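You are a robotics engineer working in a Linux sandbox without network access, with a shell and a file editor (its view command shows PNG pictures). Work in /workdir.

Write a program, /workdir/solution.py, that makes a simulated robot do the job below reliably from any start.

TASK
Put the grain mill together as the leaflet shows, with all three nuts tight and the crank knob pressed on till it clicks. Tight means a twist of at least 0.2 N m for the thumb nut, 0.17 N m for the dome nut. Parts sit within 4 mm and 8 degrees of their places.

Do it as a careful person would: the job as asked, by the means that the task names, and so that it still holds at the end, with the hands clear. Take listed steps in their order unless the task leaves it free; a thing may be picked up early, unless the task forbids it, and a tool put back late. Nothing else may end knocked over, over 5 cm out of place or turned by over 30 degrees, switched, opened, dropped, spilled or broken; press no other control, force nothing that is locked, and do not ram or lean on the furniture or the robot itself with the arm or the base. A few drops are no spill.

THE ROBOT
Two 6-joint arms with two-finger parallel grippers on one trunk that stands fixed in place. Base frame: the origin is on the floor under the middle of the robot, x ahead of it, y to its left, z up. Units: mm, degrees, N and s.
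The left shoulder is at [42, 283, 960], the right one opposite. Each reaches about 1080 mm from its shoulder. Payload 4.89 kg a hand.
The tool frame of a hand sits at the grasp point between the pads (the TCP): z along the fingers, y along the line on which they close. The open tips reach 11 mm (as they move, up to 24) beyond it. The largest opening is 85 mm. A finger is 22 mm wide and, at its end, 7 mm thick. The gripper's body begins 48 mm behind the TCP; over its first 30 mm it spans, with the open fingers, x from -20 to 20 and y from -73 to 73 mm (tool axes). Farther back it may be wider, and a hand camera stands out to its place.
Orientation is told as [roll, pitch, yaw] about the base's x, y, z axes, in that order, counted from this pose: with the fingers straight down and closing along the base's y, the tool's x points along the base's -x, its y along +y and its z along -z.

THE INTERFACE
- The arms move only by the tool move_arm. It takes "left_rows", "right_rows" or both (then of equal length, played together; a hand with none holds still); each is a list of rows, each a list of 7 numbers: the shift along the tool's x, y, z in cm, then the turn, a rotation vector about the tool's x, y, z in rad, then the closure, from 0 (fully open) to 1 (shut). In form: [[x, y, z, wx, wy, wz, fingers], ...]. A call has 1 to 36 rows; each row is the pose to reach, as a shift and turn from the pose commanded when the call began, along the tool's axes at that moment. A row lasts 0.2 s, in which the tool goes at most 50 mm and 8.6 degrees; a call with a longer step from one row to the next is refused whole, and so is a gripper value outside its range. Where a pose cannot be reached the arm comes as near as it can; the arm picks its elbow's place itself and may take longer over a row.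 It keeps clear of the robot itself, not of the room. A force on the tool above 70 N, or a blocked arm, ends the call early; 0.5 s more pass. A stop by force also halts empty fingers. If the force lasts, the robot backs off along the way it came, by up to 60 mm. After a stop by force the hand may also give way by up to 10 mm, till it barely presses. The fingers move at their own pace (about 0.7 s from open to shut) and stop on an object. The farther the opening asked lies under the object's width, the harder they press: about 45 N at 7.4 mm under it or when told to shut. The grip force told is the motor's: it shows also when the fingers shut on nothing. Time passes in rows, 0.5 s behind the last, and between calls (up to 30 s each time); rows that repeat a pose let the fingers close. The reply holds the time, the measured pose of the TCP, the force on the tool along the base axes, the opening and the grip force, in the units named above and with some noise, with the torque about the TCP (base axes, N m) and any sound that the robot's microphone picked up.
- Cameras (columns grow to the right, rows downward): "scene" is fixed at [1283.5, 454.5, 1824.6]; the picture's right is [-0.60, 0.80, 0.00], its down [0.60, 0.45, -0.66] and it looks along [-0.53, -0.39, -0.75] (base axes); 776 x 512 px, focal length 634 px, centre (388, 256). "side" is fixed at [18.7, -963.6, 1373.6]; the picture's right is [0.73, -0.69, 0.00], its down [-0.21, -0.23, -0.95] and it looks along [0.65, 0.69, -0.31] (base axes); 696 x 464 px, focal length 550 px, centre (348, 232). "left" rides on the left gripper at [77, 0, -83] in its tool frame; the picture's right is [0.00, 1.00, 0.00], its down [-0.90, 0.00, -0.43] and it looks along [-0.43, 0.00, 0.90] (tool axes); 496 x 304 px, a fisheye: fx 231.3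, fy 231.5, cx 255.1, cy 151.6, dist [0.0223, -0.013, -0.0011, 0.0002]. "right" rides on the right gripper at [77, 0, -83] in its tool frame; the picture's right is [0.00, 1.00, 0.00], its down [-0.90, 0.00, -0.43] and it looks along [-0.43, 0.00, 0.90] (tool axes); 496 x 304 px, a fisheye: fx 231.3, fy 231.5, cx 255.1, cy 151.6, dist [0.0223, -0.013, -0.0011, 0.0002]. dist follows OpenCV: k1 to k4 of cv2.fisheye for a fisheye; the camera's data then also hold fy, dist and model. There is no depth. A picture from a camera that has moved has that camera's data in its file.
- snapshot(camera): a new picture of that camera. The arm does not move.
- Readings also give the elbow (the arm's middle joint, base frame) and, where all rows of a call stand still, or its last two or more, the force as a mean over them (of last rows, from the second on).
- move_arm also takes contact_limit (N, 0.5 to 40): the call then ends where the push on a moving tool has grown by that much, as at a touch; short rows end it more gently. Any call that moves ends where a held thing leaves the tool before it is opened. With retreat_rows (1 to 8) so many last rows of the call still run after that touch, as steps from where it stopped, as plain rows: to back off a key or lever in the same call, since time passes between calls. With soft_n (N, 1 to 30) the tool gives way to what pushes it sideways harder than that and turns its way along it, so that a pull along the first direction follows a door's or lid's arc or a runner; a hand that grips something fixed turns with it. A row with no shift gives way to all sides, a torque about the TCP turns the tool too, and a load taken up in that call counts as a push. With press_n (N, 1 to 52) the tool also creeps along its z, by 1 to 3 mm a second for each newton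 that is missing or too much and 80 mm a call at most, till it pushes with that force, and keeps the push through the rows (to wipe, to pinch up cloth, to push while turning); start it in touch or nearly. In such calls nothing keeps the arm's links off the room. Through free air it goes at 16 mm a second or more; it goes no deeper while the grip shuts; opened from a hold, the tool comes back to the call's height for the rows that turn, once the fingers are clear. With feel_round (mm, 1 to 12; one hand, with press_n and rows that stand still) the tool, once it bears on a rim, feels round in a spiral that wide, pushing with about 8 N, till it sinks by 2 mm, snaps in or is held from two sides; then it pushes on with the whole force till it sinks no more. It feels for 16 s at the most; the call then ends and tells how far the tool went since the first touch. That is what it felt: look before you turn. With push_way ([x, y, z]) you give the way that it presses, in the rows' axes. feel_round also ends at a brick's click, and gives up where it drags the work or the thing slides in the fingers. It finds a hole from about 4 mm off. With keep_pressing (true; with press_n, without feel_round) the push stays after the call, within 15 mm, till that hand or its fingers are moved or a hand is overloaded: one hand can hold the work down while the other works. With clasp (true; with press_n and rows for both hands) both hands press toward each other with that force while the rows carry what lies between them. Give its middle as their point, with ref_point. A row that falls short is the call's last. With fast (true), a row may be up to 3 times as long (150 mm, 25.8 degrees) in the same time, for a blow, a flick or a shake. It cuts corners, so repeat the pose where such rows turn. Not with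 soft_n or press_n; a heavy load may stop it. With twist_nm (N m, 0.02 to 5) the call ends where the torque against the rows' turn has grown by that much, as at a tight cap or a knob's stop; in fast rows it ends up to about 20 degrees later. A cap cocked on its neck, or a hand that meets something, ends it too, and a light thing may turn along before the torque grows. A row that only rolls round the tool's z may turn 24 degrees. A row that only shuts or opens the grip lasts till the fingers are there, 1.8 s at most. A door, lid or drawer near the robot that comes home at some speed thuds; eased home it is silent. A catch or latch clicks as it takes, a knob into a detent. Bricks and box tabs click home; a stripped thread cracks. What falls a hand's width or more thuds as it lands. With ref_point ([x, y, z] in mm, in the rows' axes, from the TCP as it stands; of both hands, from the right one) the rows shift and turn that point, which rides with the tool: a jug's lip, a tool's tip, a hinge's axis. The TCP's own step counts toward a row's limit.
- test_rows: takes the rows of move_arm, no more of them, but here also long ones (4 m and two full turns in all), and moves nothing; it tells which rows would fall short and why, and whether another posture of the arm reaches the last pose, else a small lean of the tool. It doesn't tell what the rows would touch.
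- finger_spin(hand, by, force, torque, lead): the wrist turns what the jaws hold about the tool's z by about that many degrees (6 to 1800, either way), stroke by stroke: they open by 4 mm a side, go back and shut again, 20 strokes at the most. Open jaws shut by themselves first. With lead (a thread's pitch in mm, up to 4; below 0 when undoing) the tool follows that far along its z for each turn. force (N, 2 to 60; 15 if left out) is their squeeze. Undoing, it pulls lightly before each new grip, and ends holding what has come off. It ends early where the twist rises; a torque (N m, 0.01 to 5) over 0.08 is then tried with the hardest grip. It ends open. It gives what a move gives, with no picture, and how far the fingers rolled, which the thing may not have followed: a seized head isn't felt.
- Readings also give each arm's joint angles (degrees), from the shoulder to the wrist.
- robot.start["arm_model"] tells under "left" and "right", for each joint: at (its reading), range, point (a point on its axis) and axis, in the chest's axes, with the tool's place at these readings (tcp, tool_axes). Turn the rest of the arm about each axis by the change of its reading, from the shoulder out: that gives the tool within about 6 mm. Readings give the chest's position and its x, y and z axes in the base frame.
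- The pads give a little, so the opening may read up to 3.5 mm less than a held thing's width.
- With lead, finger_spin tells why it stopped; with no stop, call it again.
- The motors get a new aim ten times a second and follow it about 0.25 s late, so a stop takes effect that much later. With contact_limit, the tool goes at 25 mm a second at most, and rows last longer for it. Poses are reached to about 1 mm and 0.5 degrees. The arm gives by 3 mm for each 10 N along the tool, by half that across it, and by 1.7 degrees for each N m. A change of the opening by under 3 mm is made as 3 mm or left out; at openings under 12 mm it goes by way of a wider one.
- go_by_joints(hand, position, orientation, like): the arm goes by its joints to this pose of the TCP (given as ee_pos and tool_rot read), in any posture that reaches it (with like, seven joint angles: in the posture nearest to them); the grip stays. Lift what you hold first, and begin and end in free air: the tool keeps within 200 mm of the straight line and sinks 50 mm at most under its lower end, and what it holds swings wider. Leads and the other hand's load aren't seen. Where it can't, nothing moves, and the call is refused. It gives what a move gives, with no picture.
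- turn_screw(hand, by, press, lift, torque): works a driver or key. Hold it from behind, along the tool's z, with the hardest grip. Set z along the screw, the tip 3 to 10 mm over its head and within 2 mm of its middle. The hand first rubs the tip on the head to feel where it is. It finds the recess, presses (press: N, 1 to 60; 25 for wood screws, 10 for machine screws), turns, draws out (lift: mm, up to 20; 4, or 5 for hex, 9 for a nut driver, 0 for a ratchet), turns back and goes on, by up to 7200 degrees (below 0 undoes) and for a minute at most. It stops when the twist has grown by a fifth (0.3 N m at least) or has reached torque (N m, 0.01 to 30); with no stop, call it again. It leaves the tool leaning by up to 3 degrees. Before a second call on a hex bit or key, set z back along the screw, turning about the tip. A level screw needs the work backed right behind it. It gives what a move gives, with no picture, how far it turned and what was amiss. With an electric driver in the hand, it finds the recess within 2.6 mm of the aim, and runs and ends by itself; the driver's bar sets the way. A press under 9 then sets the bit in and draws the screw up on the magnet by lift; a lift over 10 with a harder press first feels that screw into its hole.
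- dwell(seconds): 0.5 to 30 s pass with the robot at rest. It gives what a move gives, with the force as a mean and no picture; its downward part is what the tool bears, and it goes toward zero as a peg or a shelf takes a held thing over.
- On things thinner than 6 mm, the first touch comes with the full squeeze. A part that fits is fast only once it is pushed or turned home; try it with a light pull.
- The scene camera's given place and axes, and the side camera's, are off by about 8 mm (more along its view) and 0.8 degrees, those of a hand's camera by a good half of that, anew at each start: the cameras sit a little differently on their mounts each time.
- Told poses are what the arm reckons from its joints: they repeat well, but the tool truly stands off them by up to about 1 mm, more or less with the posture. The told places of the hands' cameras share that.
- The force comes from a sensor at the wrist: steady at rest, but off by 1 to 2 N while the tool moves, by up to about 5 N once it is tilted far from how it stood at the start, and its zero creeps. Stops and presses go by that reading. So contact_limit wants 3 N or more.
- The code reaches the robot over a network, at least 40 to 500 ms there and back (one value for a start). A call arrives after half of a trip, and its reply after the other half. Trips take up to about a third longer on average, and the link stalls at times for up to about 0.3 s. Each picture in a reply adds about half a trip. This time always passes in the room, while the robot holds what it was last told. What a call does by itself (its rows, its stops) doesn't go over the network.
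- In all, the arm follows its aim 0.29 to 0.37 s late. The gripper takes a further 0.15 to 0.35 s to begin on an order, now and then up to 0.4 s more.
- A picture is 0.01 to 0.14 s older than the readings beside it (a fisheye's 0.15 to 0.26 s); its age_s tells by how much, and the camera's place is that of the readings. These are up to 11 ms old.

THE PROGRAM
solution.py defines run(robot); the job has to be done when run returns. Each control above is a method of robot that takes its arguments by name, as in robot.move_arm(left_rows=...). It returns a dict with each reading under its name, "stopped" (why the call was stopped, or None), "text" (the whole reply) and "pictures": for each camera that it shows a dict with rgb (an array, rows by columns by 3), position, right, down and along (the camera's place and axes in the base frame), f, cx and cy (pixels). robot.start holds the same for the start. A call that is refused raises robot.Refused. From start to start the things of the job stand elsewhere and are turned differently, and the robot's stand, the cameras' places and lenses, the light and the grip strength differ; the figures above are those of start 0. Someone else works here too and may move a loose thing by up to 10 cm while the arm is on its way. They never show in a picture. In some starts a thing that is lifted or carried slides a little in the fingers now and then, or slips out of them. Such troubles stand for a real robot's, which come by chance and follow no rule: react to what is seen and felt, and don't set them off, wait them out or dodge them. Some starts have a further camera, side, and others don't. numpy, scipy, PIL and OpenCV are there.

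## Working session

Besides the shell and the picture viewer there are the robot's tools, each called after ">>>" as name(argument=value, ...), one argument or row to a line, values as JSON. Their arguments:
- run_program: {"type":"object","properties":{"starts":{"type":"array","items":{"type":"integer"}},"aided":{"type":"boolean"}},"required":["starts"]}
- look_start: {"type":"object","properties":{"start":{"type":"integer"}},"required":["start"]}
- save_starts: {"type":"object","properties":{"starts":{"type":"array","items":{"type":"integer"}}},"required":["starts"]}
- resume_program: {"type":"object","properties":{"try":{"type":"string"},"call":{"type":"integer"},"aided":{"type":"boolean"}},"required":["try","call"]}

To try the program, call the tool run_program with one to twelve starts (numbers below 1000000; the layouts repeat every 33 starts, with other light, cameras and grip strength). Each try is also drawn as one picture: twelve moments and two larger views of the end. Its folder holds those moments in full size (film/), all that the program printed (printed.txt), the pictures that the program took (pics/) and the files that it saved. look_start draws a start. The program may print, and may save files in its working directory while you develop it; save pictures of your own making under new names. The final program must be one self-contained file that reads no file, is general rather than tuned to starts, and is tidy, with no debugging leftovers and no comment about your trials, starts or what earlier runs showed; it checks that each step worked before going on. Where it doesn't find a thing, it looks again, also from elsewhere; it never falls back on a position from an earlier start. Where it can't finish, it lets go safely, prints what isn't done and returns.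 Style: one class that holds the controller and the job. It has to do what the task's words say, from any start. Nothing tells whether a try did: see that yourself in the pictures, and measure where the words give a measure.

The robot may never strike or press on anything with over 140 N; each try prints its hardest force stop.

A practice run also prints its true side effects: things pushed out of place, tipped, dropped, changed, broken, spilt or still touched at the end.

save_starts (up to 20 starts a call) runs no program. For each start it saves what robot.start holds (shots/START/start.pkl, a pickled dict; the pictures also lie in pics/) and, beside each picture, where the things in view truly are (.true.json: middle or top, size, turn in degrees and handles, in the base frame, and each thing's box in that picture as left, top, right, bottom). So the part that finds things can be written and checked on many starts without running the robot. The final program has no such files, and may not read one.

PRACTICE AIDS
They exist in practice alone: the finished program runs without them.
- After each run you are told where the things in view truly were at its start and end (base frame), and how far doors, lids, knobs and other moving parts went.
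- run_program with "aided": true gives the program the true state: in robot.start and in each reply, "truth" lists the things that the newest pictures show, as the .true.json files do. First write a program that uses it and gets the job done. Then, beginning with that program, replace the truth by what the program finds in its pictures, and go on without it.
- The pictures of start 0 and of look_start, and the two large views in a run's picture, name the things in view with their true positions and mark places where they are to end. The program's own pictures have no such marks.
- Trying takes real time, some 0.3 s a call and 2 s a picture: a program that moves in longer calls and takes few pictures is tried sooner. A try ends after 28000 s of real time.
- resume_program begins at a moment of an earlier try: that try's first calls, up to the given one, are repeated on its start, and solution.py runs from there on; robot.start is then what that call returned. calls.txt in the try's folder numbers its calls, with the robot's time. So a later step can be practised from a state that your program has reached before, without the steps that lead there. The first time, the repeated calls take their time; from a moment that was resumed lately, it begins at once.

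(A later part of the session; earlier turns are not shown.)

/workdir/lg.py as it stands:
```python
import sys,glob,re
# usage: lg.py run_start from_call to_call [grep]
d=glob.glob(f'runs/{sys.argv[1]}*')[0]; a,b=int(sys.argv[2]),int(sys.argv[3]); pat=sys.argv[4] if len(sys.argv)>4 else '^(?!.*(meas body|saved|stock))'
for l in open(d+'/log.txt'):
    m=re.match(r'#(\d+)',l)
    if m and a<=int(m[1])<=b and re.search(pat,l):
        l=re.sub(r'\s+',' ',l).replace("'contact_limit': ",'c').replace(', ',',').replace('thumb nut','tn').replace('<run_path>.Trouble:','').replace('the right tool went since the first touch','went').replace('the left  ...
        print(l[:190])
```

```bash
cd /workdir && cat src/e_motion.py
```

```text
class Trouble(Exception):
    """A step did not work out."""


class MillJob:
    """Controls the arms and works through the leaflet."""

    def __init__(self, robot):
        self.robot = robot
        self.state = robot.start
        self.closure = {hand: closure_for(self.opening(hand)) for hand in SIDE}
        self.aim = {hand: self.pose(hand) for hand in SIDE}
        self.aim_age = {hand: 1 for hand in SIDE}
        self.held = {hand: None for hand in SIDE}
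        self.trail = {hand: [] for hand in SIDE}
        self.idle_force = {hand: 0.0 for hand in SIDE}
        self.told_mount = {hand: compose(inverse(self.pose(hand)), told_eye(robot.start["pictures"][hand])) for hand in SIDE}
        self.mount = {}
        self.parts = {name: Record(name=name, kind=KINDS[kind], look=LOOKS[kind], shape=SHAPES[kind], pose=None, seat=None,
                                   lost_at=None, was_at=[], perched=False, views=[], misses=[]) for name, kind in PART_KINDS.items()}
        self.body = self.parts["body"]
        self.fixtures = {}
        self.mill_lost = False
        self.leeway = 0
        self.undone = []

    # ------------------------------------------------------------ readings and moves

    def command(self, control, **arguments):
        """Makes a call and tells why it was stopped; a held part that is gone is trouble."""
        self.state = getattr(self.robot, control)(**arguments)
        for hand, hold in self.held.items():
            if hold and self.opening(hand) < hold.width - min(hold.width / 2, 9):
                self.lose(hand)
                raise Trouble(f"the {hold.part.name} slipped out of the fingers")
        return self.state["stopped"]

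    def lose(self, hand):
        """Counts the held part as fallen, a little way back from where the hand has come to a stop."""
        hold, place = self.held[hand], self.held_pose(hand)[0]
        back = (hold.origin[0] - place) * [1, 1, 0]
        hold.part.pose, hold.part.lost_at = None, place + unit(back) * min(0.7 * np.linalg.norm(back), 110)
        hold.part.was_at, self.held[hand] = [point_of(hold.origin, hold.part.shape.centre)], None
        for each in SIDE:
            self.track_aim(each)

    def pose(self, hand):
        angles = self.state[hand + "_tool_rot"]
        return vec(*self.state[hand + "_ee_pos"]), Rotation.from_euler("xyz", angles, degrees=True).as_matrix() @ DOWN

    def opening(self, hand):
        return self.state[hand + "_opening"]

    def force(self, hand):
        return vec(*self.state[hand + "_force"])

    def wrist(self, hand):
        return arm_posture(hand, self.aim[hand]).roll

    def held_pose(self, hand):
        return compose(self.pose(hand), self.held[hand].pose)

    def track_aim(self, hand, aim=None):
        """Keeps the pose that a hand is told to hold, from which its next rows count.

        The joints stick a little, so the readings scatter round that pose and are averaged into it."""
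        position, matrix = self.pose(hand)
        if aim is None or self.miss(hand, aim) > 3:
            self.aim[hand], self.aim_age[hand] = (position, matrix), 1
            return False
        self.aim_age[hand] = min(self.aim_age[hand] + 1, 5)
        gain = 1 / self.aim_age[hand]
        self.aim[hand] = aim[0] + gain * (position - aim[0]), aim[1] @ turn(gain * turn_of(aim[1].T @ matrix))
        return True

    def play(self, paths, **options):
        """Sends each hand along its stack of poses, a row for each; tells why it was stopped."""
        done, total = 0, len(next(iter(paths.values()))[0])
        while done < total:
            rows = {}
            for hand, (positions, matrices) in paths.items():
                shift, matrix = compose(inverse(self.aim[hand]), (positions[done:done + 36], matrices[done:done + 36]))
                rows[hand] = np.column_stack([shift / 10, np.radians(turn_of(matrix)),
                                              np.full(len(shift), self.closure[hand])])
            if any(np.linalg.norm(row[0, :3]) > 4.95 or np.linalg.norm(row[0, 3:6]) > 0.149 for row in rows.values()):
                return "fell short"
            wide = np.max([np.linalg.norm(row[:, 3:6], axis=1) for row in rows.values()], axis=0) > 2.9
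            count = int(wide.argmax()) if wide.any() else len(wide)
            stopped = self.command("move_arm", **{hand + "_rows": row[:count].tolist() for hand, row in rows.items()},
                                   **options)
            done += count
            for hand, (positions, matrices) in paths.items():
                last = done - 1
                if stopped:
                    last = np.linalg.norm(positions - self.pose(hand)[0], axis=1).argmin()
                    way = unit(positions[-1] - self.aim[hand][0])
                    self.track_aim(hand, (positions[last] + way * (way @ (self.pose(hand)[0] - positions[last])),
                                          matrices[last]))
                else:
                    self.track_aim(hand, (positions[last], matrices[last]))
            if stopped:
                return stopped
        return None

    @staticmethod
    def paced(ways, rest):
        """Turns ways (positions, matrices, mm per row) into rows that start and end gently."""
        clocks = {}
        for hand, (positions, matrices, pace) in ways.items():
            angles = np.linalg.norm(turn_of(np.swapaxes(matrices[:-1], 1, 2) @ matrices[1:]), axis=1)
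            costs = np.maximum(np.linalg.norm(np.diff(positions, axis=0), axis=1) / pace, angles / 7.5)
            clocks[hand] = np.append(0, np.cumsum(costs + 1e-6))
        longest = max(clock[-1] for clock in clocks.values())
        if longest < 1:
            speeds = [1] + [0] * rest
        else:
            speeds = [0.5] + [1] * int(np.ceil(longest - 1.2)) + [0.5, 0.2] + [0] * rest
        share = np.cumsum(speeds) / np.sum(speeds)
        paths = {}
        for hand, (positions, matrices, _) in ways.items():
            place = np.interp(share * clocks[hand][-1], clocks[hand], np.arange(len(positions)))
            index = np.minimum(place.astype(int), len(positions) - 2)
            part = (place - index)[:, None]
            step = turn_of(np.swapaxes(matrices[index], 1, 2) @ matrices[index + 1])
            paths[hand] = (positions[index] + part * (positions[index + 1] - positions[index]),
                           matrices[index] @ turn(part * step))
        return paths

    def glide(self, goals, pace=25.0, rest=1, **options):
        """Moves the hands on straight lines, at pace mm per row."""
        ways = {hand: (np.array([self.aim[hand][0], goal[0]]), np.array([self.aim[hand][1], goal[1]]), pace)
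                for hand, goal in goals.items()}
        return self.play(self.paced(ways, rest), **options)

    def shift(self, hand, by, pace=25.0, **options):
        position, matrix = self.aim[hand]
        return self.glide({hand: (position + by, matrix)}, pace, **options)

    def miss(self, hand, goal):
        position, matrix = self.pose(hand)
        return np.linalg.norm(position - goal[0]) + np.linalg.norm(turn_of(matrix.T @ goal[1]))

    def settle(self, hand, goal):
        """Takes out what a long move leaves between a hand and its goal."""
        if self.miss(hand, goal) > 1.4:
            self.glide({hand: goal}, 10)

    def set_jaws(self, hands, opening):
        self.closure.update({hand: closure_for(opening) for hand in hands})
        self.command("move_arm", **{hand + "_rows": [[0] * 6 + [self.closure[hand]]] * 2 for hand in hands})

    def roll(self, hand, angle, step, pitch=0.0, **options):
        """Rolls the tool about its z, by step degrees a row, following a thread of this pitch."""
        angles = np.linspace(0, angle, int(abs(angle) / step) + 2)[1:]
        rows = [[0, 0, pitch * each / 3600, 0, 0, np.radians(each), self.closure[hand]] for each in angles]
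        stopped = self.command("move_arm", **{hand + "_rows": rows}, **options)
        self.track_aim(hand)
        return stopped

    def press(self, hand, force, rows, **options):
        """Pushes straight down with a steady force."""
        self.bear_along(hand, force, (np.array([self.aim[hand][0]] * rows), np.array([self.aim[hand][1]] * rows)), **options)

    def bear_along(self, hand, force, poses, **options):
        """Follows level poses while pushing straight down; the wrist's sensor reads some force in free air, too."""
        self.play({hand: poses}, press_n=float(np.clip(force + self.idle_force[hand], 1, 52)),
                  push_way=(-self.aim[hand][1].T @ UP).tolist(), **options)
        self.aim[hand] = raised(self.aim[hand], self.pose(hand)[0][2] - self.aim[hand][0][2])

    # ------------------------------------------------------------ free travel

    def blocks(self, without=()):
        """Everything that stands in the hands' way."""
        held = [hold.part.name for hold in self.held.values() if hold]
        blocks = [COUNTER_BLOCK] + [each for name, pose in self.fixtures.items() for each in part_blocks(FIXTURES[name], pose)]
        for part in self.parts.values():
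            if part.pose is not None and part.name not in held and part.name not in without:
                blocks += part_blocks(part.kind, part.pose)
        return np.array(blocks)

    def tool_balls(self, hand):
        """The gripper as it is now, and what it holds."""
        hold = self.held[hand]
        balls = gripper_balls(np.clip(self.opening(hand), 0, FULL_OPENING))
        if hold:
            return np.vstack([balls, np.column_stack([carried(hold.pose, hold.part.kind.balls[:, :3]),
                                                      hold.part.kind.balls[:, 3]])])
        return np.vstack([balls, gripper_balls(FULL_OPENING * (1 - self.closure[hand]))])

    def leg(self, hand, start, goal):
        """A way from pose to pose over everything between, upright at both ends; None if out of reach."""
        (yaw, tilt), (end_yaw, end_tilt) = split_turn(start[1] @ DOWN), split_turn(goal[1] @ DOWN)
        blocks, balls = self.blocks(), self.tool_balls(hand)
        length = np.linalg.norm((goal[0] - start[0])[:2])
        for spin in sorted(wrap(end_yaw - yaw) + vec(0, 360, -360), key=abs):
            effort = length + 2 * abs(spin) + 2 * np.linalg.norm(end_tilt - tilt)
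            share = np.linspace(0, 1, int(effort / 10) + 2)
            matrices = turn(tilt + np.outer(share, end_tilt - tilt)) @ rot_z(yaw + share * spin) @ DOWN
            positions = start[0] + np.outer(share, goal[0] - start[0])
            roll = arm_posture(hand, (positions, matrices)).roll
            if abs(np.diff(roll)).max() > 90:
                continue
            centres, radii = hand_balls(hand, (positions, matrices), balls)
            for margin in (28, 18, 10, 5):
                heights = positions[:, 2] + np.maximum(lift_needed(blocks, centres, radii + margin), 0)
                heights = (heights - effort * abs(share[:, None] - share)).max(1)
                heights = np.minimum(np.maximum.accumulate(heights), np.maximum.accumulate(heights[::-1])[::-1])
                way = np.column_stack([positions[:, :2], heights])
                if reach_margin(hand, (way, matrices)).min() > min(reach_margin(hand, start), 0) - 3:
                    pace = np.concatenate([[22], np.full(len(share) - 1, 42 if margin > 15 else 20), [22]])
                    return np.vstack([start[0], way, goal[0]]), np.concatenate([[start[1]], matrices, [goal[1]]]), pace
        return None

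    def route(self, hand, goal):
        """A way to the goal: direct, or else by a pose that the hand came from or by a neutral one."""
        way = self.leg(hand, self.aim[hand], goal)
        for via in [*self.trail[hand][:-3:-1], (vec(520, 120 * SIDE[hand], 1200), DOWN)]:
            first = way is None and self.leg(hand, self.aim[hand], via)
            second = first and self.leg(hand, via, goal)
            if second:
                way = [np.concatenate([a, b[skip:]]) for a, b, skip in zip(first, second, (1, 1, 0))]
        return way

    def travel(self, goals, rest=1):
        """Brings the hands to their goals through free air."""
        for _ in range(3):
            ways = {hand: self.route(hand, goal) for hand, goal in goals.items()}
            if any(way is None for way in ways.values()):
                raise Trouble("no free way to a pose")
            for hand in goals:
                self.trail[hand].append(self.aim[hand])
            stopped = self.play(self.paced(ways, rest))
            if stopped and stopped != "fell short" and "left the tool" not in stopped:
                raise Trouble("stopped on the way: " + stopped)
            if all(self.miss(hand, goal) < 9 for hand, goal in goals.items()):
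                return
        raise Trouble("a pose was not reached")

    def park(self, hand):
        if self.miss(hand, PARKED[hand]) > 30:
            self.travel({hand: PARKED[hand]}, rest=0)

    # ------------------------------------------------------------ planning grips

    def room(self, hand, poses, openings, blocks):
        """Least distance between the gripper and the blocks; the tips may come 4 mm nearer."""
        balls = [gripper_balls(opening) for opening in openings]
        for ball in balls:
            ball[:12, 3] -= 4
        centres, radii = hand_balls(hand, poses, np.vstack(balls))
        blocks = blocks[block_offsets(blocks, poses[0].mean(0))[0] < 330]
        return np.concatenate([gaps(blocks, centres[k:k + 64], radii).min(-1) for k in range(0, len(centres), 64)])

    def rate(self, hand, poses, openings, blocks, rise, allowed=True, leeway=0):
        """Scores tool poses by the room round the gripper and the reach up to rise over them."""
        reach = np.minimum(reach_margin(hand, poses), reach_margin(hand, raised(poses, rise)))
        score = np.full(len(reach), -np.inf)
        fine = (reach > 0) & (abs(poses[1][:, 2, 1]) < 0.45) & (poses[1][:, 2, 2] < 0.1) & allowed
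        if fine.any():
            room = self.room(hand, (poses[0][fine], poses[1][fine]), openings, blocks) + leeway
            score[fine] = np.where(room > 2, 7 - 60 / np.clip(room, 1, 12) - 120 / np.minimum(reach[fine] + 10, 60), -np.inf)
        return score

    def seat_of(self, step):
        return compose(self.parts[step.on].pose, step.seat)

    def plan_grip(self, part, goals, rise, grips, misfits=0):
        """The best hand, grip and goal to take a part from where it lies, coming in from rise over the goal."""
        kind, best = part.kind, None
        blocks = self.blocks(without=[part.name])
        pose = levelled(part.pose) if kind.round else part.pose
        starts = spun([pose, compose(pose, (kind.height * UP, DOWN))] if kind.reversible else [pose], kind.spins)
        for grip, hand, play in product(sorted(grips, key=lambda grip: grip.cost), SIDE, (kind.play, 7)):
            cost = grip.cost + (kind.play - play) / 2
            if best and best.score > -cost:
                continue
            takes, puts = compose(starts, grip.pose), compose(raised(goals, grip.drop), grip.pose)
            take = self.rate(hand, takes, (grip.width, grip.width + play), blocks, 50, leeway=self.leeway) - strain(takes[1])
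            if take.max() == -np.inf:
                continue
            for matrix in part.misses:
                take -= 15 * (np.einsum("nij,ij->n", takes[1], matrix) > 2.8)
            put = self.rate(hand, puts, (grip.width, grip.width + 8), blocks, rise) - misfits
            roll = arm_posture(hand, takes).roll[:, None], arm_posture(hand, puts).roll
            score = take[:, None] + put - cost - (abs(roll[0] - roll[1]) + abs(roll[0]) / 2) / 120
            i, j = np.unravel_index(score.argmax(), score.shape)
            if score[i, j] > (best.score if best else -np.inf):
                best = Record(part=part, score=score[i, j], hand=hand, grip=grip, play=play,
                              start=(starts[0][i], starts[1][i]), goal=(goals[0][j], goals[1][j]))
        return best

    def plan_step(self, part):
        step, kind = STEPS[part.name], part.kind
        return self.plan_grip(part, spun([self.seat_of(step)], kind.fits), step.rise + 2, kind.grips, kind.misfits)

    def free_places(self, part):
        """A few flat places near a part with much room round them."""
        board, blocks = self.fixtures["small board"][0], self.blocks(without=[part.name])
        spots = board + np.stack(np.meshgrid(np.arange(-70, 41, 10), np.arange(-240, 800, 10), [0]), -1).reshape(-1, 3)
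        ring = spots[:, None] + circle(min(part.shape.size / 2 + 12, 45), 0, 8)
        floors = np.where(block_offsets(blocks, ring)[0] < 0, blocks[:, -1], 0).max(-1)
        spots[:, 2] = floors.max(1)
        room = np.where(blocks[:, -1] > spots[:, 2:] + 0.1, block_offsets(blocks, spots)[0], 99).min(1) - part.shape.size / 2
        fine = (spots[:, 2] < MAT + 2) & (np.ptp(floors, axis=1) < 1) & (room > 12)
        score = np.where(fine, np.minimum(room, 45) - np.linalg.norm(spots - part.pose[0], axis=1) / 25, -np.inf)
        places = []
        while len(places) < 3 and score.max() > -np.inf:
            places.append(spots[score.argmax()])
            score[np.linalg.norm(spots - places[-1], axis=1) < 90] = -np.inf
        return places

    def plan_move(self, part):
        """A grip that takes a part to a free place, upright or else lying, from where it can go to its seat."""
        kind, places, step = part.kind, self.free_places(part), STEPS[part.name]
        due = step.on == "body" or self.parts[step.on].seat is not None
        attitudes = [([np.eye(3)], kind.spins)] if kind.round else [(yaws(30), [0])]
        if kind.round and kind.spare_grips:
            attitudes.append((yaws(45, 271, 90) @ rot_y(90), (0, 180)))
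        for matrices, spins in attitudes:
            goals = [(place + resting_offset(part.shape, matrix), matrix) for place in places for matrix in matrices]
            goals = [goal for goal in goals if not due or self.plan_step(Record(**{**vars(part), "pose": goal}))]
            plan = goals and self.plan_grip(part, spun(goals, spins), 40, [*kind.grips, *kind.spare_grips])
            if plan:
                return plan
        return None
```

```bash
cd /workdir && python lg.py 039_start261 0 2000 | awk '/== 6/{f=1} f' | cut -c1-210 | head -150
```

```text
#106 t261 == 6 mount_part spindle cpu 56 rss 215 
#110 t269 confirm spindle True 2 0.26 err [-0.5,-0.9,0.4] tilt 0/0 yaw -1/-91 
#112 t274 plan plan_step left -2.6 cost 2.0 play 24 tilt 30 drop 0 err [-0.6,-0.7,0.8] tilt 0/0 yaw -1/-91 
#113 t277 l {c8} [-287.9,118.1,163.1] F [-1.0,-1.3,-0.7] Mz 0.02 op 33.6 0.1 q 1 
#116 t284 DROP spindle row 2 from [813.0,258.0,923.0] lost at [797.0,221.0,1028.0] 
#116 t284 !!!! CLEAR  forced drop 
#117 t285 l {} [-164.0,64.0,268.3] F [-1.8,-0.7,-1.4] Mz -0.02 op 18.8 0.1 q 1 heard: thud 
#126 t306 HUNT spindle 0 err [0.1,-47.3,23.8] tilt 107/64 yaw -180/-112 
#135 t335 confirm spindle False 4 0.17 err [0.1,-47.3,23.8] tilt 107/64 yaw -180/-112 
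#148 t364 HUNT spindle 1 err [-0.1,-25.4,14.0] tilt 115/64 yaw 179/-112 
#158 t396 confirm spindle True 4 0.25 err [0.0,-1.1,0.6] tilt 64/64 yaw -91/-112 
#161 t408 plan plan_step left -8.4 cost 7.0 play 24 tilt 26 drop 0 err [-0.7,0.2,0.4] tilt 64/64 yaw -91/-112 
#162 t411 l {c8} [-109.7,63.4,87.0] F [-0.4,-0.3,0.6] Mz 0.03 op 33.6 0.1 q -82 
#166 t420 gauge [-0.1,0.1,0.1] [-0.0,1.2,0.1] 0.49 err [-1.5,-0.4,2.8] tilt 1/0 yaw -23/-33 
#166 t420 meas runner stone focus 1 0.00 [0.0,0.0,0.0] [0.0,0.0,0.0] err [-0.7,-0.3,0.0] tilt 0/0 yaw -23/-112 
#168 t424 gauge [0.0,0.1,0.1] [0.0,0.7,0.0] 0.36 err [-1.1,-0.5,1.9] tilt 56/55 yaw -60/-77 
#168 t424 meas runner stone focus 2 0.60 [1.6,-0.5,0.0] [-0.0,-0.0,0.0] err [0.2,-2.5,0.0] tilt 0/0 yaw -23/-112 
#170 t429 gauge [0.0,0.1,0.1] [-0.0,1.2,0.1] 0.47 err [-0.8,0.2,2.2] tilt 1/1 yaw -23/-33 
#170 t429 meas runner stone focus 3 0.60 [1.6,-0.6,0.0] [-0.0,-0.0,0.0] err [0.2,-2.5,0.0] tilt 0/0 yaw -23/-112 
#171 t433 l {c5} [0.9,0.9,117.9] F [-2.7,-0.7,-1.9] Mz 0.11 op 9.6 38.6 q 0 STOP 14 (left) 
#172 t437 l {'press_n': 1.0} [1.1,1.7,117.9] F [-3.7,-0.2,0.2] Mz 0.11 op 9.6 39.1 q 0 
#173 t442 l {'press_n': 1.0} [1.4,2.0,102.8] F [-3.3,-0.7,-4.1] Mz 0.15 op 9.6 39.1 q 0 
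#174 t445 l {c5} [1.6,1.7,75.7] F [-2.7,-1.5,-1.7] Mz 0.16 op 9.6 39.1 q 0 STOP 12 (left) 
#175 t448 l {'press_n': 1.0} [0.6,2.1,75.6] F [-1.6,1.6,0.4] Mz -0.33 op 9.6 38.7 q -4 
#176 t453 l {'press_n': 1.0} [0.4,1.5,75.6] F [-2.8,-1.1,1.2] Mz 0.37 op 9.6 38.5 q 1 
#177 t455 l {'press_n': 1.0} [0.4,1.0,75.5] F [-3.0,-0.7,0.9] Mz -0.02 op 9.6 39.1 q 0 
#178 t457 l {c5} [0.7,0.7,75.5] F [-3.2,-0.9,-0.5] Mz 0.03 op 9.6 38.8 q 0 STOP 4 (left) 
#183 t466 meas spindle 2 0.54 [4.4,-2.3,0.2] [-0.2,-1.7,0.0] err [-0.4,-1.0,-16.4] tilt 2/1 yaw -23/-34 
#188 t480 meas spindle 4 0.48 [4.7,-1.9,-0.2] [-0.2,-1.7,0.0] err [-0.6,-1.0,-16.7] tilt 2/1 yaw -23/-34 
#188 t480 meas spindle 4 0.48 [4.8,-2.1,4.6] [-0.3,-1.7,0.0] err [-0.7,-1.0,-11.9] tilt 2/1 yaw -23/-34 
#188 t480 meas spindle 4 0.49 [4.2,-1.8,11.0] [-0.2,-1.6,0.0] err [-0.9,-0.8,-5.6] tilt 2/1 yaw -23/-34 
#188 t480 meas spindle 4 0.50 [4.2,-1.9,14.4] [-0.3,-1.6,0.0] err [-1.0,-0.9,-2.2] tilt 2/1 yaw -23/-34 
#188 t480 meas spindle 4 0.51 [4.0,-1.9,18.6] [-0.3,-1.4,-0.0] err [-0.9,-0.8,2.1] tilt 1/1 yaw -23/-34 
#188 t480 !!!! CLEAR  the spindle is not in its seat 
#190 t489 plan plan_step left -2.6 cost 2.0 play 24 tilt 31 drop 0 err [-0.9,-0.8,2.1] tilt 1/1 yaw -23/-34 
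#191 t492 l {c8} [-1.7,-6.4,231.4] F [-0.8,-0.8,-0.6] Mz 0.0 op 34.0 0.1 q 3 
#195 t499 gauge [0.0,0.0,0.0] [-0.1,0.2,0.1] 0.44 err [0.0,-0.7,1.8] tilt 0/0 yaw -23/-34 
#195 t499 meas runner stone focus 1 0.52 [2.2,-1.2,0.0] [-0.0,-0.0,-0.0] err [-0.3,0.0,0.0] tilt 0/0 yaw -23/-134 
#197 t502 gauge [0.0,-0.1,0.0] [-0.1,0.2,0.1] 0.46 err [0.0,-1.2,2.2] tilt 0/0 yaw -23/-34 
#197 t502 meas runner stone focus 2 0.61 [2.7,-1.9,0.0] [0.0,-0.0,-0.0] err [-0.3,-0.8,0.0] tilt 0/0 yaw -23/-134 
#198 t509 l {c5} [2.6,1.5,76.6] F [-1.3,-0.9,-0.2] Mz 0.02 op 9.6 38.6 q 3 STOP 28 (left) 
#199 t512 l {'press_n': 1.4} [2.8,1.3,77.2] F [-0.4,-0.1,2.1] Mz -0.1 op 9.6 39.0 q 55 
#200 t518 l {'press_n': 1.4} [3.4,1.2,77.4] F [-0.9,-0.4,0.0] Mz 0.03 op 9.6 38.2 q -49 
#201 t521 l {'press_n': 1.4} [3.5,1.8,76.8] F [-1.4,0.0,-0.8] Mz -0.05 op 9.6 39.0 q 3 
#202 t523 l {c5} [3.4,1.8,76.8] F [-1.0,-0.3,-0.2] Mz -0.04 op 9.6 38.4 q 3 STOP 4 (left) 
#207 t531 meas spindle 2 0.50 [5.0,-6.2,-1.9] [-1.6,-0.7,0.0] err [-0.1,-1.3,-18.5] tilt 2/0 yaw -23/-36 
#212 t545 meas spindle 4 0.49 [3.7,-5.8,-1.1] [-1.7,0.0,-0.0] err [-0.7,-1.2,-17.7] tilt 2/0 yaw -23/-36 
#212 t545 meas spindle 4 0.44 [5.3,-5.4,0.7] [-1.5,-0.8,-0.0] err [-0.4,-1.2,-15.8] tilt 2/0 yaw -23/-36 
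#212 t545 meas spindle 4 0.44 [5.1,-3.6,5.1] [-0.5,-1.0,0.0] err [-0.6,-0.8,-11.4] tilt 1/0 yaw -23/-36 
#212 t545 meas spindle 4 0.47 [4.6,-3.4,14.7] [-0.4,-0.7,0.0] err [-0.8,-0.7,-1.8] tilt 1/0 yaw -23/-36 
#212 t545 meas spindle 4 0.49 [4.7,-3.1,18.8] [-0.3,-0.7,-0.0] err [-0.5,-0.7,2.3] tilt 1/0 yaw -23/-36 
#212 t545 !!!! CLEAR  the spindle is not in its seat 
#214 t554 plan plan_step left -2.6 cost 2.0 play 24 tilt 31 drop 0 err [-0.5,-0.7,2.3] tilt 1/0 yaw -23/-36 
#215 t557 l {c8} [0.7,-4.0,231.0] F [-1.4,-0.4,-0.1] Mz -0.02 op 34.0 0.0 q 3 
#219 t564 gauge [0.0,0.1,0.0] [-0.6,0.2,0.3] 0.44 err [-0.6,-0.1,2.9] tilt 0/1 yaw -23/-36 
#219 t564 meas runner stone focus 1 0.41 [2.5,-1.4,0.0] [-0.0,-0.0,0.0] err [-0.2,0.5,0.0] tilt 0/0 yaw -23/-138 
#221 t567 gauge [-0.0,0.0,-0.0] [-0.3,0.8,0.2] 0.45 err [0.1,-1.0,2.6] tilt 1/1 yaw -23/-36 
#221 t567 meas runner stone focus 2 0.58 [3.5,-2.8,0.0] [0.0,-0.0,-0.0] err [-0.0,-0.9,0.0] tilt 0/0 yaw -23/-138 
#223 t575 l {c5} [3.3,1.8,77.0] F [-1.7,-0.5,0.6] Mz 0.01 op 10.0 38.9 q 3 STOP 27 (left) 
#224 t578 l {'press_n': 2.1} [3.3,1.8,77.6] F [-0.4,0.3,-0.4] Mz -0.16 op 10.0 38.1 q 55 
#225 t584 l {'press_n': 2.1} [3.4,1.4,77.9] F [-1.8,-0.1,0.5] Mz 0.07 op 10.0 38.8 q -49 
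#226 t587 l {'press_n': 2.1} [3.5,1.5,77.2] F [-0.9,-0.5,2.0] Mz -0.07 op 10.0 39.1 q 3 
#227 t589 l {c5} [3.7,1.7,77.2] F [-0.5,-0.5,0.5] Mz -0.07 op 10.0 39.1 q 3 STOP 5 (left) 
#232 t597 meas spindle 2 0.50 [4.8,-5.0,0.3] [-0.6,-0.9,0.0] err [-0.5,-0.5,-16.2] tilt 1/0 yaw -23/-38 
#237 t610 meas spindle 4 0.48 [4.1,-5.5,-0.1] [-1.1,-0.4,-0.0] err [-1.5,-0.6,-16.7] tilt 1/0 yaw -23/-38 
#237 t610 meas spindle 4 0.45 [4.0,-5.1,0.3] [-0.9,-0.4,0.0] err [-1.5,-0.4,-16.2] tilt 1/0 yaw -23/-38 
#237 t610 meas spindle 4 0.47 [3.6,-4.7,4.8] [-0.7,-0.2,-0.0] err [-1.6,-0.2,-11.7] tilt 1/0 yaw -23/-38 
#237 t610 meas spindle 4 0.49 [3.7,-4.3,14.4] [-0.5,-0.3,-0.0] err [-1.4,-0.1,-2.1] tilt 1/0 yaw -23/-38 
#237 t610 meas spindle 4 0.49 [3.5,-4.2,19.4] [-0.5,-0.2,-0.0] err [-1.5,-0.0,2.9] tilt 1/0 yaw -23/-38 
#237 t610 !!!! CLEAR  the spindle is not in its seat 
#239 t620 plan plan_step left -2.6 cost 2.0 play 24 tilt 30 drop 0 err [-1.4,-0.1,-2.1] tilt 1/0 yaw -23/-38 
#240 t623 l {c8} [1.0,-4.3,227.2] F [-1.0,-0.3,-0.3] Mz -0.03 op 34.0 0.1 q 3 
#244 t630 gauge [-0.0,0.0,0.0] [-0.1,-0.3,0.0] 0.40 err [-0.5,-1.0,-1.7] tilt 0/0 yaw -23/-38 
#244 t630 meas runner stone focus 1 0.32 [2.2,-1.4,0.0] [-0.0,-0.0,0.0] err [-0.5,1.5,0.0] tilt 0/0 yaw -23/-140 
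#246 t633 gauge [-0.0,-0.0,0.0] [0.1,-0.4,-0.0] 0.40 err [-1.0,-1.0,-2.1] tilt 0/1 yaw -23/-38 
#246 t633 meas runner stone focus 2 0.60 [3.3,-3.3,0.0] [0.0,-0.0,-0.0] err [-0.4,-0.3,0.0] tilt 0/0 yaw -23/-140 
#248 t641 l {c5} [4.5,1.9,72.6] F [-0.9,-0.8,1.1] Mz -0.01 op 10.0 38.9 q 3 STOP 29 (left) 
#249 t644 l {'press_n': 1.8} [4.6,1.3,73.6] F [-0.1,0.0,2.7] Mz -0.1 op 10.0 38.4 q 56 
#250 t650 l {'press_n': 1.8} [4.4,1.4,73.3] F [-0.2,-0.1,1.0] Mz 0.01 op 10.0 38.2 q -49 
#251 t654 l {'press_n': 1.8} [4.4,1.2,72.8] F [-0.4,-0.9,0.1] Mz -0.07 op 10.0 39.1 q 3 
#252 t655 l {c5} [4.5,1.5,72.7] F [-0.7,-1.1,0.7] Mz -0.01 op 10.0 38.3 q 3 STOP 3 (left) 
#253 t657 l {'press_n': 5.8} [4.4,1.6,72.5] F [-0.6,-1.1,4.9] Mz -0.03 op 10.0 39.1 q 3 
#256 t663 gauge [-0.0,0.1,-0.0] [-0.1,-0.2,0.1] 0.45 err [-0.9,-0.3,-2.1] tilt 0/1 yaw -23/-38 
#256 t663 meas runner stone focus 1 0.38 [1.9,-2.1,0.0] [0.0,-0.0,0.0] err [-0.2,1.3,0.0] tilt 0/0 yaw -23/-141 
#258 t666 gauge [-0.0,-0.1,0.0] [0.2,-0.3,-0.1] 0.41 err [-0.8,-0.6,-1.8] tilt 0/1 yaw -23/-38 
#258 t666 meas runner stone focus 2 0.59 [2.8,-3.7,0.0] [0.0,0.0,-0.0] err [-0.1,-0.4,0.0] tilt 0/0 yaw -23/-141 
#260 t674 l {c5} [4.6,1.1,72.6] F [-1.5,-0.6,0.7] Mz 0.01 op 10.0 38.7 q 3 STOP 29 (left) 
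#261 t678 l {'press_n': 2.4} [4.0,0.8,73.1] F [-0.5,0.7,3.1] Mz -0.15 op 10.0 38.8 q 56 
#262 t684 l {'press_n': 2.4} [4.1,0.5,73.2] F [-1.7,0.3,0.8] Mz 0.03 op 10.0 39.0 q -49 
#263 t687 l {'press_n': 2.4} [3.7,0.8,72.5] F [-1.0,-1.2,1.6] Mz -0.04 op 10.0 38.7 q 3 
#264 t688 l {c5} [3.7,0.6,72.5] F [-1.6,0.1,1.0] Mz -0.07 op 10.0 39.0 q 3 STOP 3 (left) 
#265 t690 l {'press_n': 6.4} [3.9,1.0,72.4] F [-2.0,0.6,5.4] Mz -0.07 op 10.0 38.6 q 3 
#268 t696 gauge [-0.0,0.1,-0.0] [0.0,0.0,-0.0] 0.44 err [-0.2,-0.5,-1.7] tilt 1/1 yaw -23/-37 
#268 t696 meas runner stone focus 1 0.43 [1.5,-2.0,0.0] [-0.0,-0.0,0.0] err [0.6,0.6,0.0] tilt 0/0 yaw -23/-140 
#270 t700 gauge [-0.0,-0.1,-0.0] [0.4,-0.2,-0.2] 0.44 err [0.0,-0.5,-2.2] tilt 1/1 yaw -23/-37 
#270 t700 meas runner stone focus 2 0.60 [2.1,-3.3,0.0] [0.0,-0.0,-0.0] err [0.4,-0.8,0.0] tilt 0/0 yaw -23/-140 
#272 t708 l {c5} [3.8,0.7,72.7] F [-1.4,-0.4,0.1] Mz -0.03 op 10.0 39.0 q 3 STOP 29 (left) 
#273 t711 l {'press_n': 2.1} [3.8,0.1,73.4] F [-0.4,0.6,0.0] Mz -0.16 op 10.0 39.1 q 56 
#274 t717 l {'press_n': 2.1} [4.1,-0.3,73.6] F [-0.9,-0.6,0.5] Mz 0.05 op 10.0 38.5 q -49 
#275 t720 l {'press_n': 2.1} [4.6,-0.3,72.8] F [-1.1,-0.3,2.1] Mz -0.04 op 10.0 38.9 q 3 
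#276 t722 l {c5} [4.7,-0.2,72.7] F [-0.9,-0.5,0.7] Mz -0.02 op 10.0 38.5 q 3 STOP 3 (left) 
#277 t724 l {'press_n': 6.1} [5.2,0.2,72.7] F [-1.8,0.1,4.5] Mz -0.03 op 10.0 38.7 q 3 
#278 t728 !!!! CLEAR  the spindle does not go into its seat 
#280 t736 l {c5} [4.9,-0.1,72.6] F [-1.9,-1.1,0.1] Mz 0.02 op 10.0 39.2 q 3 STOP 26 (left) 
#290 t762 confirm spindle True 4 0.21 err [-0.6,-0.2,19.0] tilt 0/1 yaw -1/-38 
#292 t767 plan plan_step left -2.9 cost 2.0 play 24 tilt 30 drop 0 err [-0.3,0.4,19.5] tilt 0/1 yaw -1/-38 
#293 t770 l {c8} [3.6,-6.5,250.2] F [-0.3,-0.3,0.2] Mz -0.05 op 34.0 0.0 q 26 
#297 t777 gauge [-0.0,-0.1,-0.0] [-0.1,0.1,0.0] 0.39 err [-0.3,-0.9,20.5] tilt 0/1 yaw -23/-60 
#297 t777 meas runner stone focus 1 0.33 [1.1,-1.6,0.0] [-0.0,-0.0,-0.0] err [0.4,1.9,0.0] tilt 0/0 yaw -23/-140 
#299 t780 gauge [0.0,-0.2,0.0] [0.1,0.1,-0.1] 0.33 err [-0.1,-0.7,19.9] tilt 0/1 yaw -23/-60 
#299 t780 meas runner stone focus 2 0.58 [1.6,-4.1,0.0] [0.0,-0.0,-0.0] err [-0.3,-0.3,0.0] tilt 0/0 yaw -23/-140 
#301 t787 l {c5} [4.8,-0.3,94.8] F [-1.0,-0.5,0.5] Mz -0.02 op 10.0 38.7 q 3 STOP 21 (left) 
#302 t790 l {'press_n': 1.9} [4.5,0.1,95.4] F [-0.6,0.1,0.5] Mz -0.09 op 10.0 39.1 q 55 
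#303 t796 l {'press_n': 1.9} [5.0,0.1,95.8] F [-1.7,-0.5,0.8] Mz 0.04 op 10.0 38.9 q -49 
#304 t799 l {'press_n': 1.9} [4.6,0.1,94.9] F [-0.8,-0.5,1.8] Mz -0.06 op 10.0 38.3 q 3 
#305 t801 l {c5} [4.3,0.3,95.1] F [-0.5,-0.9,1.0] Mz 0.0 op 10.0 39.4 q 3 STOP 3 (left) 
#310 t808 meas spindle 2 0.37 [0.1,-10.0,0.6] [-3.0,0.1,-0.0] err [-1.9,-0.5,-17.0] tilt 3/1 yaw -23/-61 
#315 t822 meas spindle 4 0.50 [0.4,-5.5,-0.5] [-0.8,0.5,-0.0] err [-1.4,-0.5,-18.1] tilt 1/1 yaw -23/-61 
#315 t822 meas spindle 4 0.49 [1.0,-5.3,1.1] [-0.7,0.2,-0.0] err [-1.2,-0.4,-16.4] tilt 1/1 yaw -23/-61 
#315 t822 meas spindle 4 0.38 [2.7,-6.5,5.2] [-1.6,-1.1,0.0] err [-1.4,-0.1,-12.3] tilt 2/1 yaw -23/-61 
#315 t822 meas spindle 4 0.37 [2.4,-6.9,18.0] [-2.4,-1.2,-0.0] err [-1.5,0.8,0.4] tilt 3/1 yaw -23/-61 
#315 t822 meas spindle 4 0.40 [1.8,-5.3,20.6] [-1.1,-0.6,0.0] err [-1.4,0.4,3.1] tilt 1/1 yaw -23/-61 
#315 t822 !!!! CLEAR  the spindle is not in its seat 
#316 t826 !!!! CLEAR NoneType: None 
```

```bash
cd /workdir && for r in runs/03[4-7]_*; do n=$(basename $r); echo "-- $n"; python lg.py $n 0 2000 2>/dev/null| awk '/== 6/{f=1} /== 7/{f=0} f' | grep -E "c5|press_n|CLEAR|runner stone focus [23]" | cut -c1-120; done 2>&1 | head -170
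```

```text
-- 034_start107
#130 t374 meas runner stone focus 2 0.68 [0.9,0.2,-0.0] [0.0,0.0,-0.0] err [-0.1,1.2,-0.0] tilt 0/0 yaw 37/127 
#131 t381 l {c5} [-0.7,0.8,58.0] F [1.2,-0.9,1.9] Mz 0.01 op 9.9 27.3 q -34 STOP 29 (left) 
-- 034_start110
#127 t353 meas runner stone focus 2 0.74 [-0.1,-0.1,0.0] [-0.0,-0.0,0.0] err [0.1,-1.4,0.0] tilt 0/0 yaw 20/22 
#128 t361 l {c5} [0.1,0.3,58.6] F [-0.2,0.6,0.7] Mz 0.01 op 10.0 32.8 q -45 STOP 29 (left) 
-- 034_start113
#133 t360 meas runner stone focus 2 0.70 [0.5,0.2,-0.0] [0.0,0.0,0.0] err [0.5,0.4,-0.0] tilt 0/0 yaw -43/-44 
#134 t366 l {c5} [-0.5,0.1,59.5] F [-0.4,0.0,0.8] Mz 0.0 op 10.1 23.9 q -21 STOP 28 (left) 
-- 034_start115
#103 t322 meas runner stone focus 2 0.67 [-0.0,0.4,-0.0] [0.0,0.0,0.0] err [0.6,0.6,-0.0] tilt 0/0 yaw 33/35 
#104 t330 l {c5} [-0.4,0.3,58.0] F [-0.2,-0.2,0.5] Mz 0.07 op 10.1 27.0 q -34 STOP 30 (left) 
-- 034_start117
#129 t379 meas runner stone focus 2 0.61 [-0.0,-0.9,0.0] [0.0,-0.0,-0.0] err [-0.0,1.3,0.0] tilt 0/0 yaw -8/-9 
#130 t386 l {c5} [1.6,0.1,59.7] F [0.0,0.5,0.7] Mz 0.03 op 10.0 37.6 q 18 STOP 28 (left) 
-- 034_start120
#116 t310 meas runner stone focus 2 0.59 [0.4,0.3,-0.0] [-0.0,0.0,0.0] err [1.5,0.0,-0.0] tilt 0/0 yaw -3/86 
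#117 t317 l {c5} [0.1,1.2,57.9] F [-0.7,-0.7,3.3] Mz 0.04 op 9.9 24.3 q 25 STOP 30 (left) 
-- 034_start121
-- 034_start122
#120 t355 meas runner stone focus 2 0.63 [0.4,0.4,-0.0] [-0.0,-0.0,-0.0] err [0.2,-0.6,0.0] tilt 0/0 yaw -30/150 
#121 t363 l {c5} [0.4,1.3,58.5] F [0.9,-0.6,0.8] Mz 0.01 op 10.0 26.8 q -3 STOP 30 (left) 
-- 035_start121
-- 036_start110
#124 t334 meas runner stone focus 2 0.74 [0.0,0.1,0.0] [-0.0,-0.0,0.0] err [0.2,-0.9,0.0] tilt 0/0 yaw 17/19 
#125 t342 l {c5} [0.0,0.5,58.4] F [0.3,0.8,1.1] Mz -0.02 op 10.0 32.6 q -48 STOP 29 (left) 
-- 036_start121
#137 t357 meas runner stone focus 2 0.71 [0.2,0.8,-0.0] [-0.0,0.0,-0.0] err [0.0,0.8,-0.0] tilt 0/0 yaw -12/-10 
#138 t364 l {c5} [-0.0,1.2,57.7] F [0.1,0.7,1.2] Mz 0.0 op 10.0 41.8 q 8 STOP 29 (left) 
-- 036_start133
#126 t375 meas runner stone focus 2 0.70 [0.4,0.8,-0.0] [-0.0,0.0,-0.0] err [0.7,0.1,-0.0] tilt 0/0 yaw -33/-124 
#128 t385 l {c5} [0.3,0.3,56.1] F [-0.7,0.4,-0.1] Mz -0.01 op 10.1 30.1 q -4 STOP 32 (left) 
-- 036_start138
#107 t322 meas runner stone focus 2 0.69 [0.7,-1.1,-0.0] [-0.0,0.0,-0.0] err [0.1,-0.5,-0.0] tilt 0/0 yaw -43/-46 
#108 t330 l {c5} [0.4,-0.1,58.0] F [-1.3,-0.1,0.9] Mz 0.1 op 9.9 33.6 q -15 STOP 29 (left) 
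-- 036_start145
-- 036_start149
#137 t366 meas runner stone focus 2 0.60 [0.4,-0.5,-0.0] [0.0,0.0,0.0] err [0.2,0.2,0.0] tilt 0/0 yaw 4/94 
#139 t370 l {c5} [-0.2,-0.1,117.8] F [0.4,0.2,0.4] Mz 0.0 op 9.9 42.7 q 33 STOP 8 (left) 
#140 t374 l {'press_n': 2.7} [-0.3,1.1,106.6] F [0.7,0.4,-1.0] Mz 0.0 op 9.9 43.0 q 33 
#141 t379 l {c5} [0.2,1.5,58.4] F [0.7,0.5,-0.1] Mz 0.01 op 9.9 42.9 q 33 STOP 21 (left) 
-- 036_start151
#136 t359 meas runner stone focus 2 0.61 [0.4,0.1,-0.0] [-0.0,0.0,0.0] err [0.8,-0.1,-0.0] tilt 0/0 yaw 18/-159 
#137 t366 l {c5} [-0.4,0.5,58.0] F [0.4,0.5,0.8] Mz -0.02 op 10.0 24.0 q 52 STOP 30 (left) 
-- 036_start158
#121 t363 meas runner stone focus 2 0.71 [-0.4,-0.2,0.0] [-0.0,0.0,0.0] err [1.2,-1.3,0.0] tilt 0/0 yaw 26/120 
#122 t371 l {c5} [0.5,-0.3,59.1] F [-0.4,-0.3,2.1] Mz 0.06 op 10.1 27.8 q -42 STOP 29 (left) 
-- 036_start160
#121 t345 meas runner stone focus 2 0.62 [0.3,-0.3,0.0] [0.0,0.0,0.0] err [-0.8,0.1,0.0] tilt 0/0 yaw -35/-124 
#122 t353 l {c5} [0.5,0.8,59.7] F [0.3,-0.1,-0.1] Mz 0.03 op 9.9 37.1 q -15 STOP 28 (left) 
-- 036_start162
#121 t335 meas runner stone focus 2 0.65 [-0.2,-0.1,-0.0] [0.0,0.0,-0.0] err [0.4,0.1,0.0] tilt 0/0 yaw -22/-113 
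#122 t340 l {c5} [0.3,0.0,86.8] F [-0.2,0.4,-0.5] Mz -0.05 op 6.8 44.1 q 3 STOP 15 (left) 
#123 t344 l {'press_n': 1.4} [0.6,0.7,87.0] F [-0.6,0.8,0.8] Mz -0.08 op 6.8 43.6 q 3 
#124 t350 l {'press_n': 1.4} [0.5,0.7,86.9] F [-0.5,0.6,-0.9] Mz -0.05 op 6.8 43.1 q 3 
#125 t356 l {'press_n': 1.4} [0.1,0.9,86.8] F [0.4,0.6,1.1] Mz -0.07 op 6.8 43.6 q 3 
#126 t364 l {'press_n': 1.4} [0.2,0.8,86.6] F [0.3,0.3,0.7] Mz -0.04 op 6.8 44.3 q 3 
#127 t366 l {c5} [0.2,0.8,86.6] F [-0.7,1.1,0.6] Mz -0.07 op 6.8 43.8 q 3 STOP 3 (left) 
#132 t375 meas runner stone focus 2 0.65 [0.4,-0.4,-0.0] [0.0,0.0,0.0] err [-0.2,-0.5,0.0] tilt 0/0 yaw -22/-112 
#133 t380 l {c5} [0.2,0.6,86.4] F [-0.2,0.7,-0.7] Mz -0.07 op 6.8 43.3 q 3 STOP 15 (left) 
#134 t384 l {'press_n': 1.2999999999999998} [0.5,0.7,86.3] F [-0.6,0.4,-1.3] Mz -0.05 op 6.8 43.8 q 3 
#135 t389 l {'press_n': 1.2999999999999998} [0.6,0.9,86.2] F [0.2,0.6,1.0] Mz -0.07 op 6.8 44.2 q 3 
#136 t396 l {'press_n': 1.2999999999999998} [0.5,0.7,86.1] F [0.0,0.3,0.4] Mz -0.05 op 6.8 43.6 q 3 
#137 t404 l {'press_n': 1.2999999999999998} [0.5,0.7,86.0] F [0.1,0.3,-0.7] Mz -0.05 op 6.8 43.4 q 3 
#138 t405 l {c5} [0.5,0.5,86.0] F [0.1,0.8,-0.7] Mz -0.07 op 6.8 43.8 q 3 STOP 3 (left) 
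#143 t414 meas runner stone focus 2 0.65 [0.6,-0.3,0.0] [0.0,0.0,0.0] err [0.0,-0.3,0.0] tilt 0/0 yaw -22/-112 
#144 t419 l {c5} [0.8,1.2,86.1] F [-0.2,0.5,-0.6] Mz -0.04 op 6.8 43.6 q 3 STOP 15 (left) 
#145 t423 l {'press_n': 1.1} [0.8,1.2,86.1] F [-0.7,0.6,-1.3] Mz -0.05 op 6.8 43.8 q 3 
#146 t428 l {'press_n': 1.1} [0.5,1.2,86.0] F [0.0,0.4,0.8] Mz -0.04 op 6.8 43.9 q 3 
#147 t435 l {'press_n': 1.1} [0.4,1.1,86.0] F [-0.1,0.4,1.1] Mz -0.05 op 6.8 43.7 q 3 
#148 t443 l {'press_n': 1.1} [0.8,1.2,86.0] F [0.2,0.6,-1.4] Mz -0.05 op 6.8 44.2 q 3 
#149 t445 l {c5} [0.8,0.9,86.0] F [-0.6,0.8,-0.7] Mz -0.05 op 6.8 43.9 q 3 STOP 3 (left) 
#150 t447 !!!! CLEAR  the spindle does not go into its seat 
#205 t593 !!!! CLEAR  the spindle was not found 
#262 t747 !!!! CLEAR  the spindle was not found 
#322 t909 !!!! CLEAR  the grip on the spindle missed 
#342 t957 !!!! CLEAR  the grip on the spindle missed 
#375 t1033 !!!! CLEAR  the grip on the spindle missed 
#376 t1037 !!!! CLEAR NoneType: None 
-- 036_start163
#103 t292 meas runner stone focus 2 0.60 [-0.5,0.4,-0.0] [0.0,0.0,-0.0] err [-0.1,0.3,0.0] tilt 0/0 yaw -35/-126 
#104 t300 l {c5} [-0.5,-0.8,59.5] F [0.4,0.5,0.2] Mz 0.02 op 10.0 28.8 q -13 STOP 29 (left) 
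-- 036_start164
#119 t330 meas runner stone focus 2 0.71 [0.1,-0.1,-0.0] [-0.0,0.0,-0.0] err [0.0,0.2,-0.0] tilt 0/0 yaw -30/145 
#121 t337 l {c5} [1.1,-0.0,75.4] F [0.3,-0.3,0.2] Mz -0.02 op 10.0 40.8 q -3 STOP 22 (left) 
#122 t340 l {'press_n': 1.9} [0.8,-0.3,76.8] F [0.4,-0.1,0.5] Mz -0.01 op 10.0 41.0 q 44 
#123 t346 l {'press_n': 1.9} [0.8,-0.8,66.9] F [0.5,-0.2,0.8] Mz 0.03 op 10.0 40.8 q -51 
#124 t348 l {c5} [0.7,-0.7,58.9] F [0.5,-0.4,0.3] Mz 0.02 op 10.0 41.2 q -51 STOP 9 (left) 
-- 037_start145
#119 t338 meas runner stone focus 2 0.71 [-0.0,0.0,-0.0] [0.0,0.0,0.0] err [0.1,-0.2,-0.0] tilt 0/0 yaw 36/-50 
#120 t347 l {c5} [-0.1,-0.0,58.5] F [-0.1,-0.1,1.6] Mz 0.01 op 9.9 33.9 q -36 STOP 36 (left) 
-- 037_start160
#123 t354 meas runner stone focus 2 0.67 [0.5,0.2,0.0] [0.0,-0.0,-0.0] err [0.8,0.3,0.0] tilt 0/0 yaw -38/-129 
#124 t363 l {c5} [0.4,0.6,60.1] F [0.7,-1.2,0.7] Mz 0.06 op 9.9 36.9 q -19 STOP 34 (left) 
-- 037_start162
#257 t777 meas runner stone focus 2 0.67 [-0.1,-0.7,-0.0] [-0.0,0.0,-0.0] err [0.0,-0.4,0.0] tilt 0/0 yaw -22/-113 
#258 t786 l {c5} [0.6,-0.6,59.1] F [-0.4,0.9,-1.1] Mz -0.04 op 10.0 43.9 q 4 STOP 36 (left) 
-- 037_start169
#119 t317 meas runner stone focus 2 0.59 [-0.4,0.5,0.0] [-0.0,-0.0,0.0] err [-0.3,-0.3,0.0] tilt 0/0 yaw -33/-122 
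#120 t326 l {c5} [-1.3,0.2,59.0] F [-0.5,0.4,2.9] Mz 0.06 op 9.9 27.9 q -5 STOP 36 (left) 
-- 037_start170
#156 t392 meas runner stone focus 2 0.63 [-0.0,0.5,-0.0] [-0.0,0.0,0.0] err [1.6,-0.7,-0.0] tilt 0/0 yaw -6/-5 
#157 t400 l {c5} [-0.3,-0.0,59.6] F [0.1,-0.2,1.7] Mz 0.01 op 10.0 21.0 q 20 STOP 35 (left) 
-- 037_start172
#120 t335 meas runner stone focus 2 0.70 [0.6,-0.3,-0.0] [-0.0,0.0,0.0] err [-0.4,-0.3,0.0] tilt 0/0 yaw -35/-125 
#121 t344 l {c5} [-0.1,0.5,58.8] F [-1.3,-0.4,0.3] Mz 0.08 op 10.1 23.1 q -9 STOP 35 (left) 
-- 037_start174
#120 t315 meas runner stone focus 2 0.64 [0.3,-0.0,-0.0] [-0.0,0.0,0.0] err [0.6,-0.5,-0.0] tilt 0/0 yaw -12/-12 
#121 t323 l {c5} [0.7,0.8,59.2] F [0.7,0.2,-0.7] Mz 0.0 op 9.9 39.2 q 18 STOP 36 (left) 
-- 037_start177
#121 t315 meas runner stone focus 2 0.68 [0.3,-0.1,-0.0] [0.0,-0.0,0.0] err [0.2,-0.4,-0.0] tilt 0/0 yaw 71/-109 
#123 t325 l {c5} [0.1,-0.1,58.1] F [-0.7,-0.5,1.0] Mz 0.04 op 9.9 39.6 q 11 STOP 36 (left) 
-- 037_start180
#192 t519 meas runner stone focus 2 0.70 [0.2,0.2,-0.0] [0.0,-0.0,-0.0] err [0.8,0.1,-0.0] tilt 0/0 yaw 52/-129 
#193 t528 l {c5} [-0.3,-1.1,58.5] F [1.6,0.3,1.4] Mz -0.02 op 10.1 36.0 q -5 STOP 36 (left) 
-- 037_start185
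#103 t290 meas runner stone focus 2 0.68 [-0.6,0.7,-0.0] [0.0,0.0,0.0] err [-1.5,0.7,-0.0] tilt 0/0 yaw -49/-48 
#105 t298 l {c5} [-1.0,0.5,80.2] F [0.5,-1.0,0.2] Mz 0.02 op 10.0 28.7 q -26 STOP 25 (left) 
#106 t301 l {'press_n': 2.2} [-0.6,0.9,80.2] F [0.5,-0.8,1.8] Mz 0.01 op 10.0 28.8 q 22 
#107 t306 l {'press_n': 2.2} [-0.1,1.2,80.3] F [0.9,-0.4,2.7] Mz 0.03 op 10.0 29.3 q -74 
#108 t310 l {'press_n': 2.2} [-0.3,1.2,80.2] F [0.8,-1.1,2.4] Mz 0.0 op 10.0 28.6 q -26 
#109 t311 l {c5} [0.0,1.1,80.2] F [1.0,-0.4,1.1] Mz 0.02 op 10.0 29.1 q -26 STOP 5 (left) 
-- 037_start189
#120 t307 meas runner stone focus 2 0.69 [0.3,0.0,-0.0] [-0.0,0.0,-0.0] err [-0.3,-0.1,0.0] tilt 0/0 yaw -32/-121 
#122 t317 l {c5} [0.5,0.4,58.9] F [0.4,-0.4,-0.5] Mz -0.02 op 10.1 25.8 q -4 STOP 36 (left) 
-- 037_start192
#119 t296 meas runner stone focus 2 0.67 [-0.9,0.4,-0.0] [-0.0,0.0,0.0] err [1.3,0.1,0.0] tilt 0/0 yaw 12/-78 
#121 t306 l {c5} [0.1,-1.1,58.7] F [0.5,-0.2,1.1] Mz 0.03 op 10.0 38.1 q 42 STOP 36 (left) 
```

```bash
cd /workdir && grep -n "runner stone\|bed stone\|\"spindle\"\|\"body\"\|\"spring\"" -A3 src/c_shape.py | head -80
```

```text
170:    "body": new_shape(8, slab("wood", (-75, -75, 54), (75, 75, 75)), slab("wood", (-75, -75, 0), (75, 75, 10)),
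171-                      slab("wood", (-75, -75, 10), (-50, 75, 54)), slab("wood", (50, -75, 10), (75, 75, 54)),
172-                      slab("wood", (-50, 55, 10), (50, 75, 54)), post(-POST), post(POST),
173-                      marks=[edge_ring(4.5, 75, (0, 1), 3)]),
174:    "bed stone": new_shape(4, tube("grey stone", 12.7, 35, 19.8)),
175:    "spring": new_shape(2, tube("steel", 9, 11.6, 20, lines=[(11.6, z) for z in np.arange(2.3, 18, 2.2)])),
176:    "runner stone": new_shape(4, tube("pale stone", 0, 35.1, 22), marks=[edge_square(5.25, 22, 2), edge_ring(12, 22, (0, 1), 4)]),
177:    "spindle": new_shape(4, turned("steel", (0, 0), (2.5, 0), (4.2, 4), (4.2, 37.5), (6.7, 39), (6.7, 57), (5, 58), (5, 163),
178-                                   (3.3, 163), (3.3, 177), (0, 177))),
179-    "feed cone": new_shape(2, turned("black", (5, 0), (14.8, 0), (14.8, 7), (9.1, 21.8), (5, 21.8))),
180-    "casing": new_shape(5, tube("wood", 39.8, 50, 50)),
```

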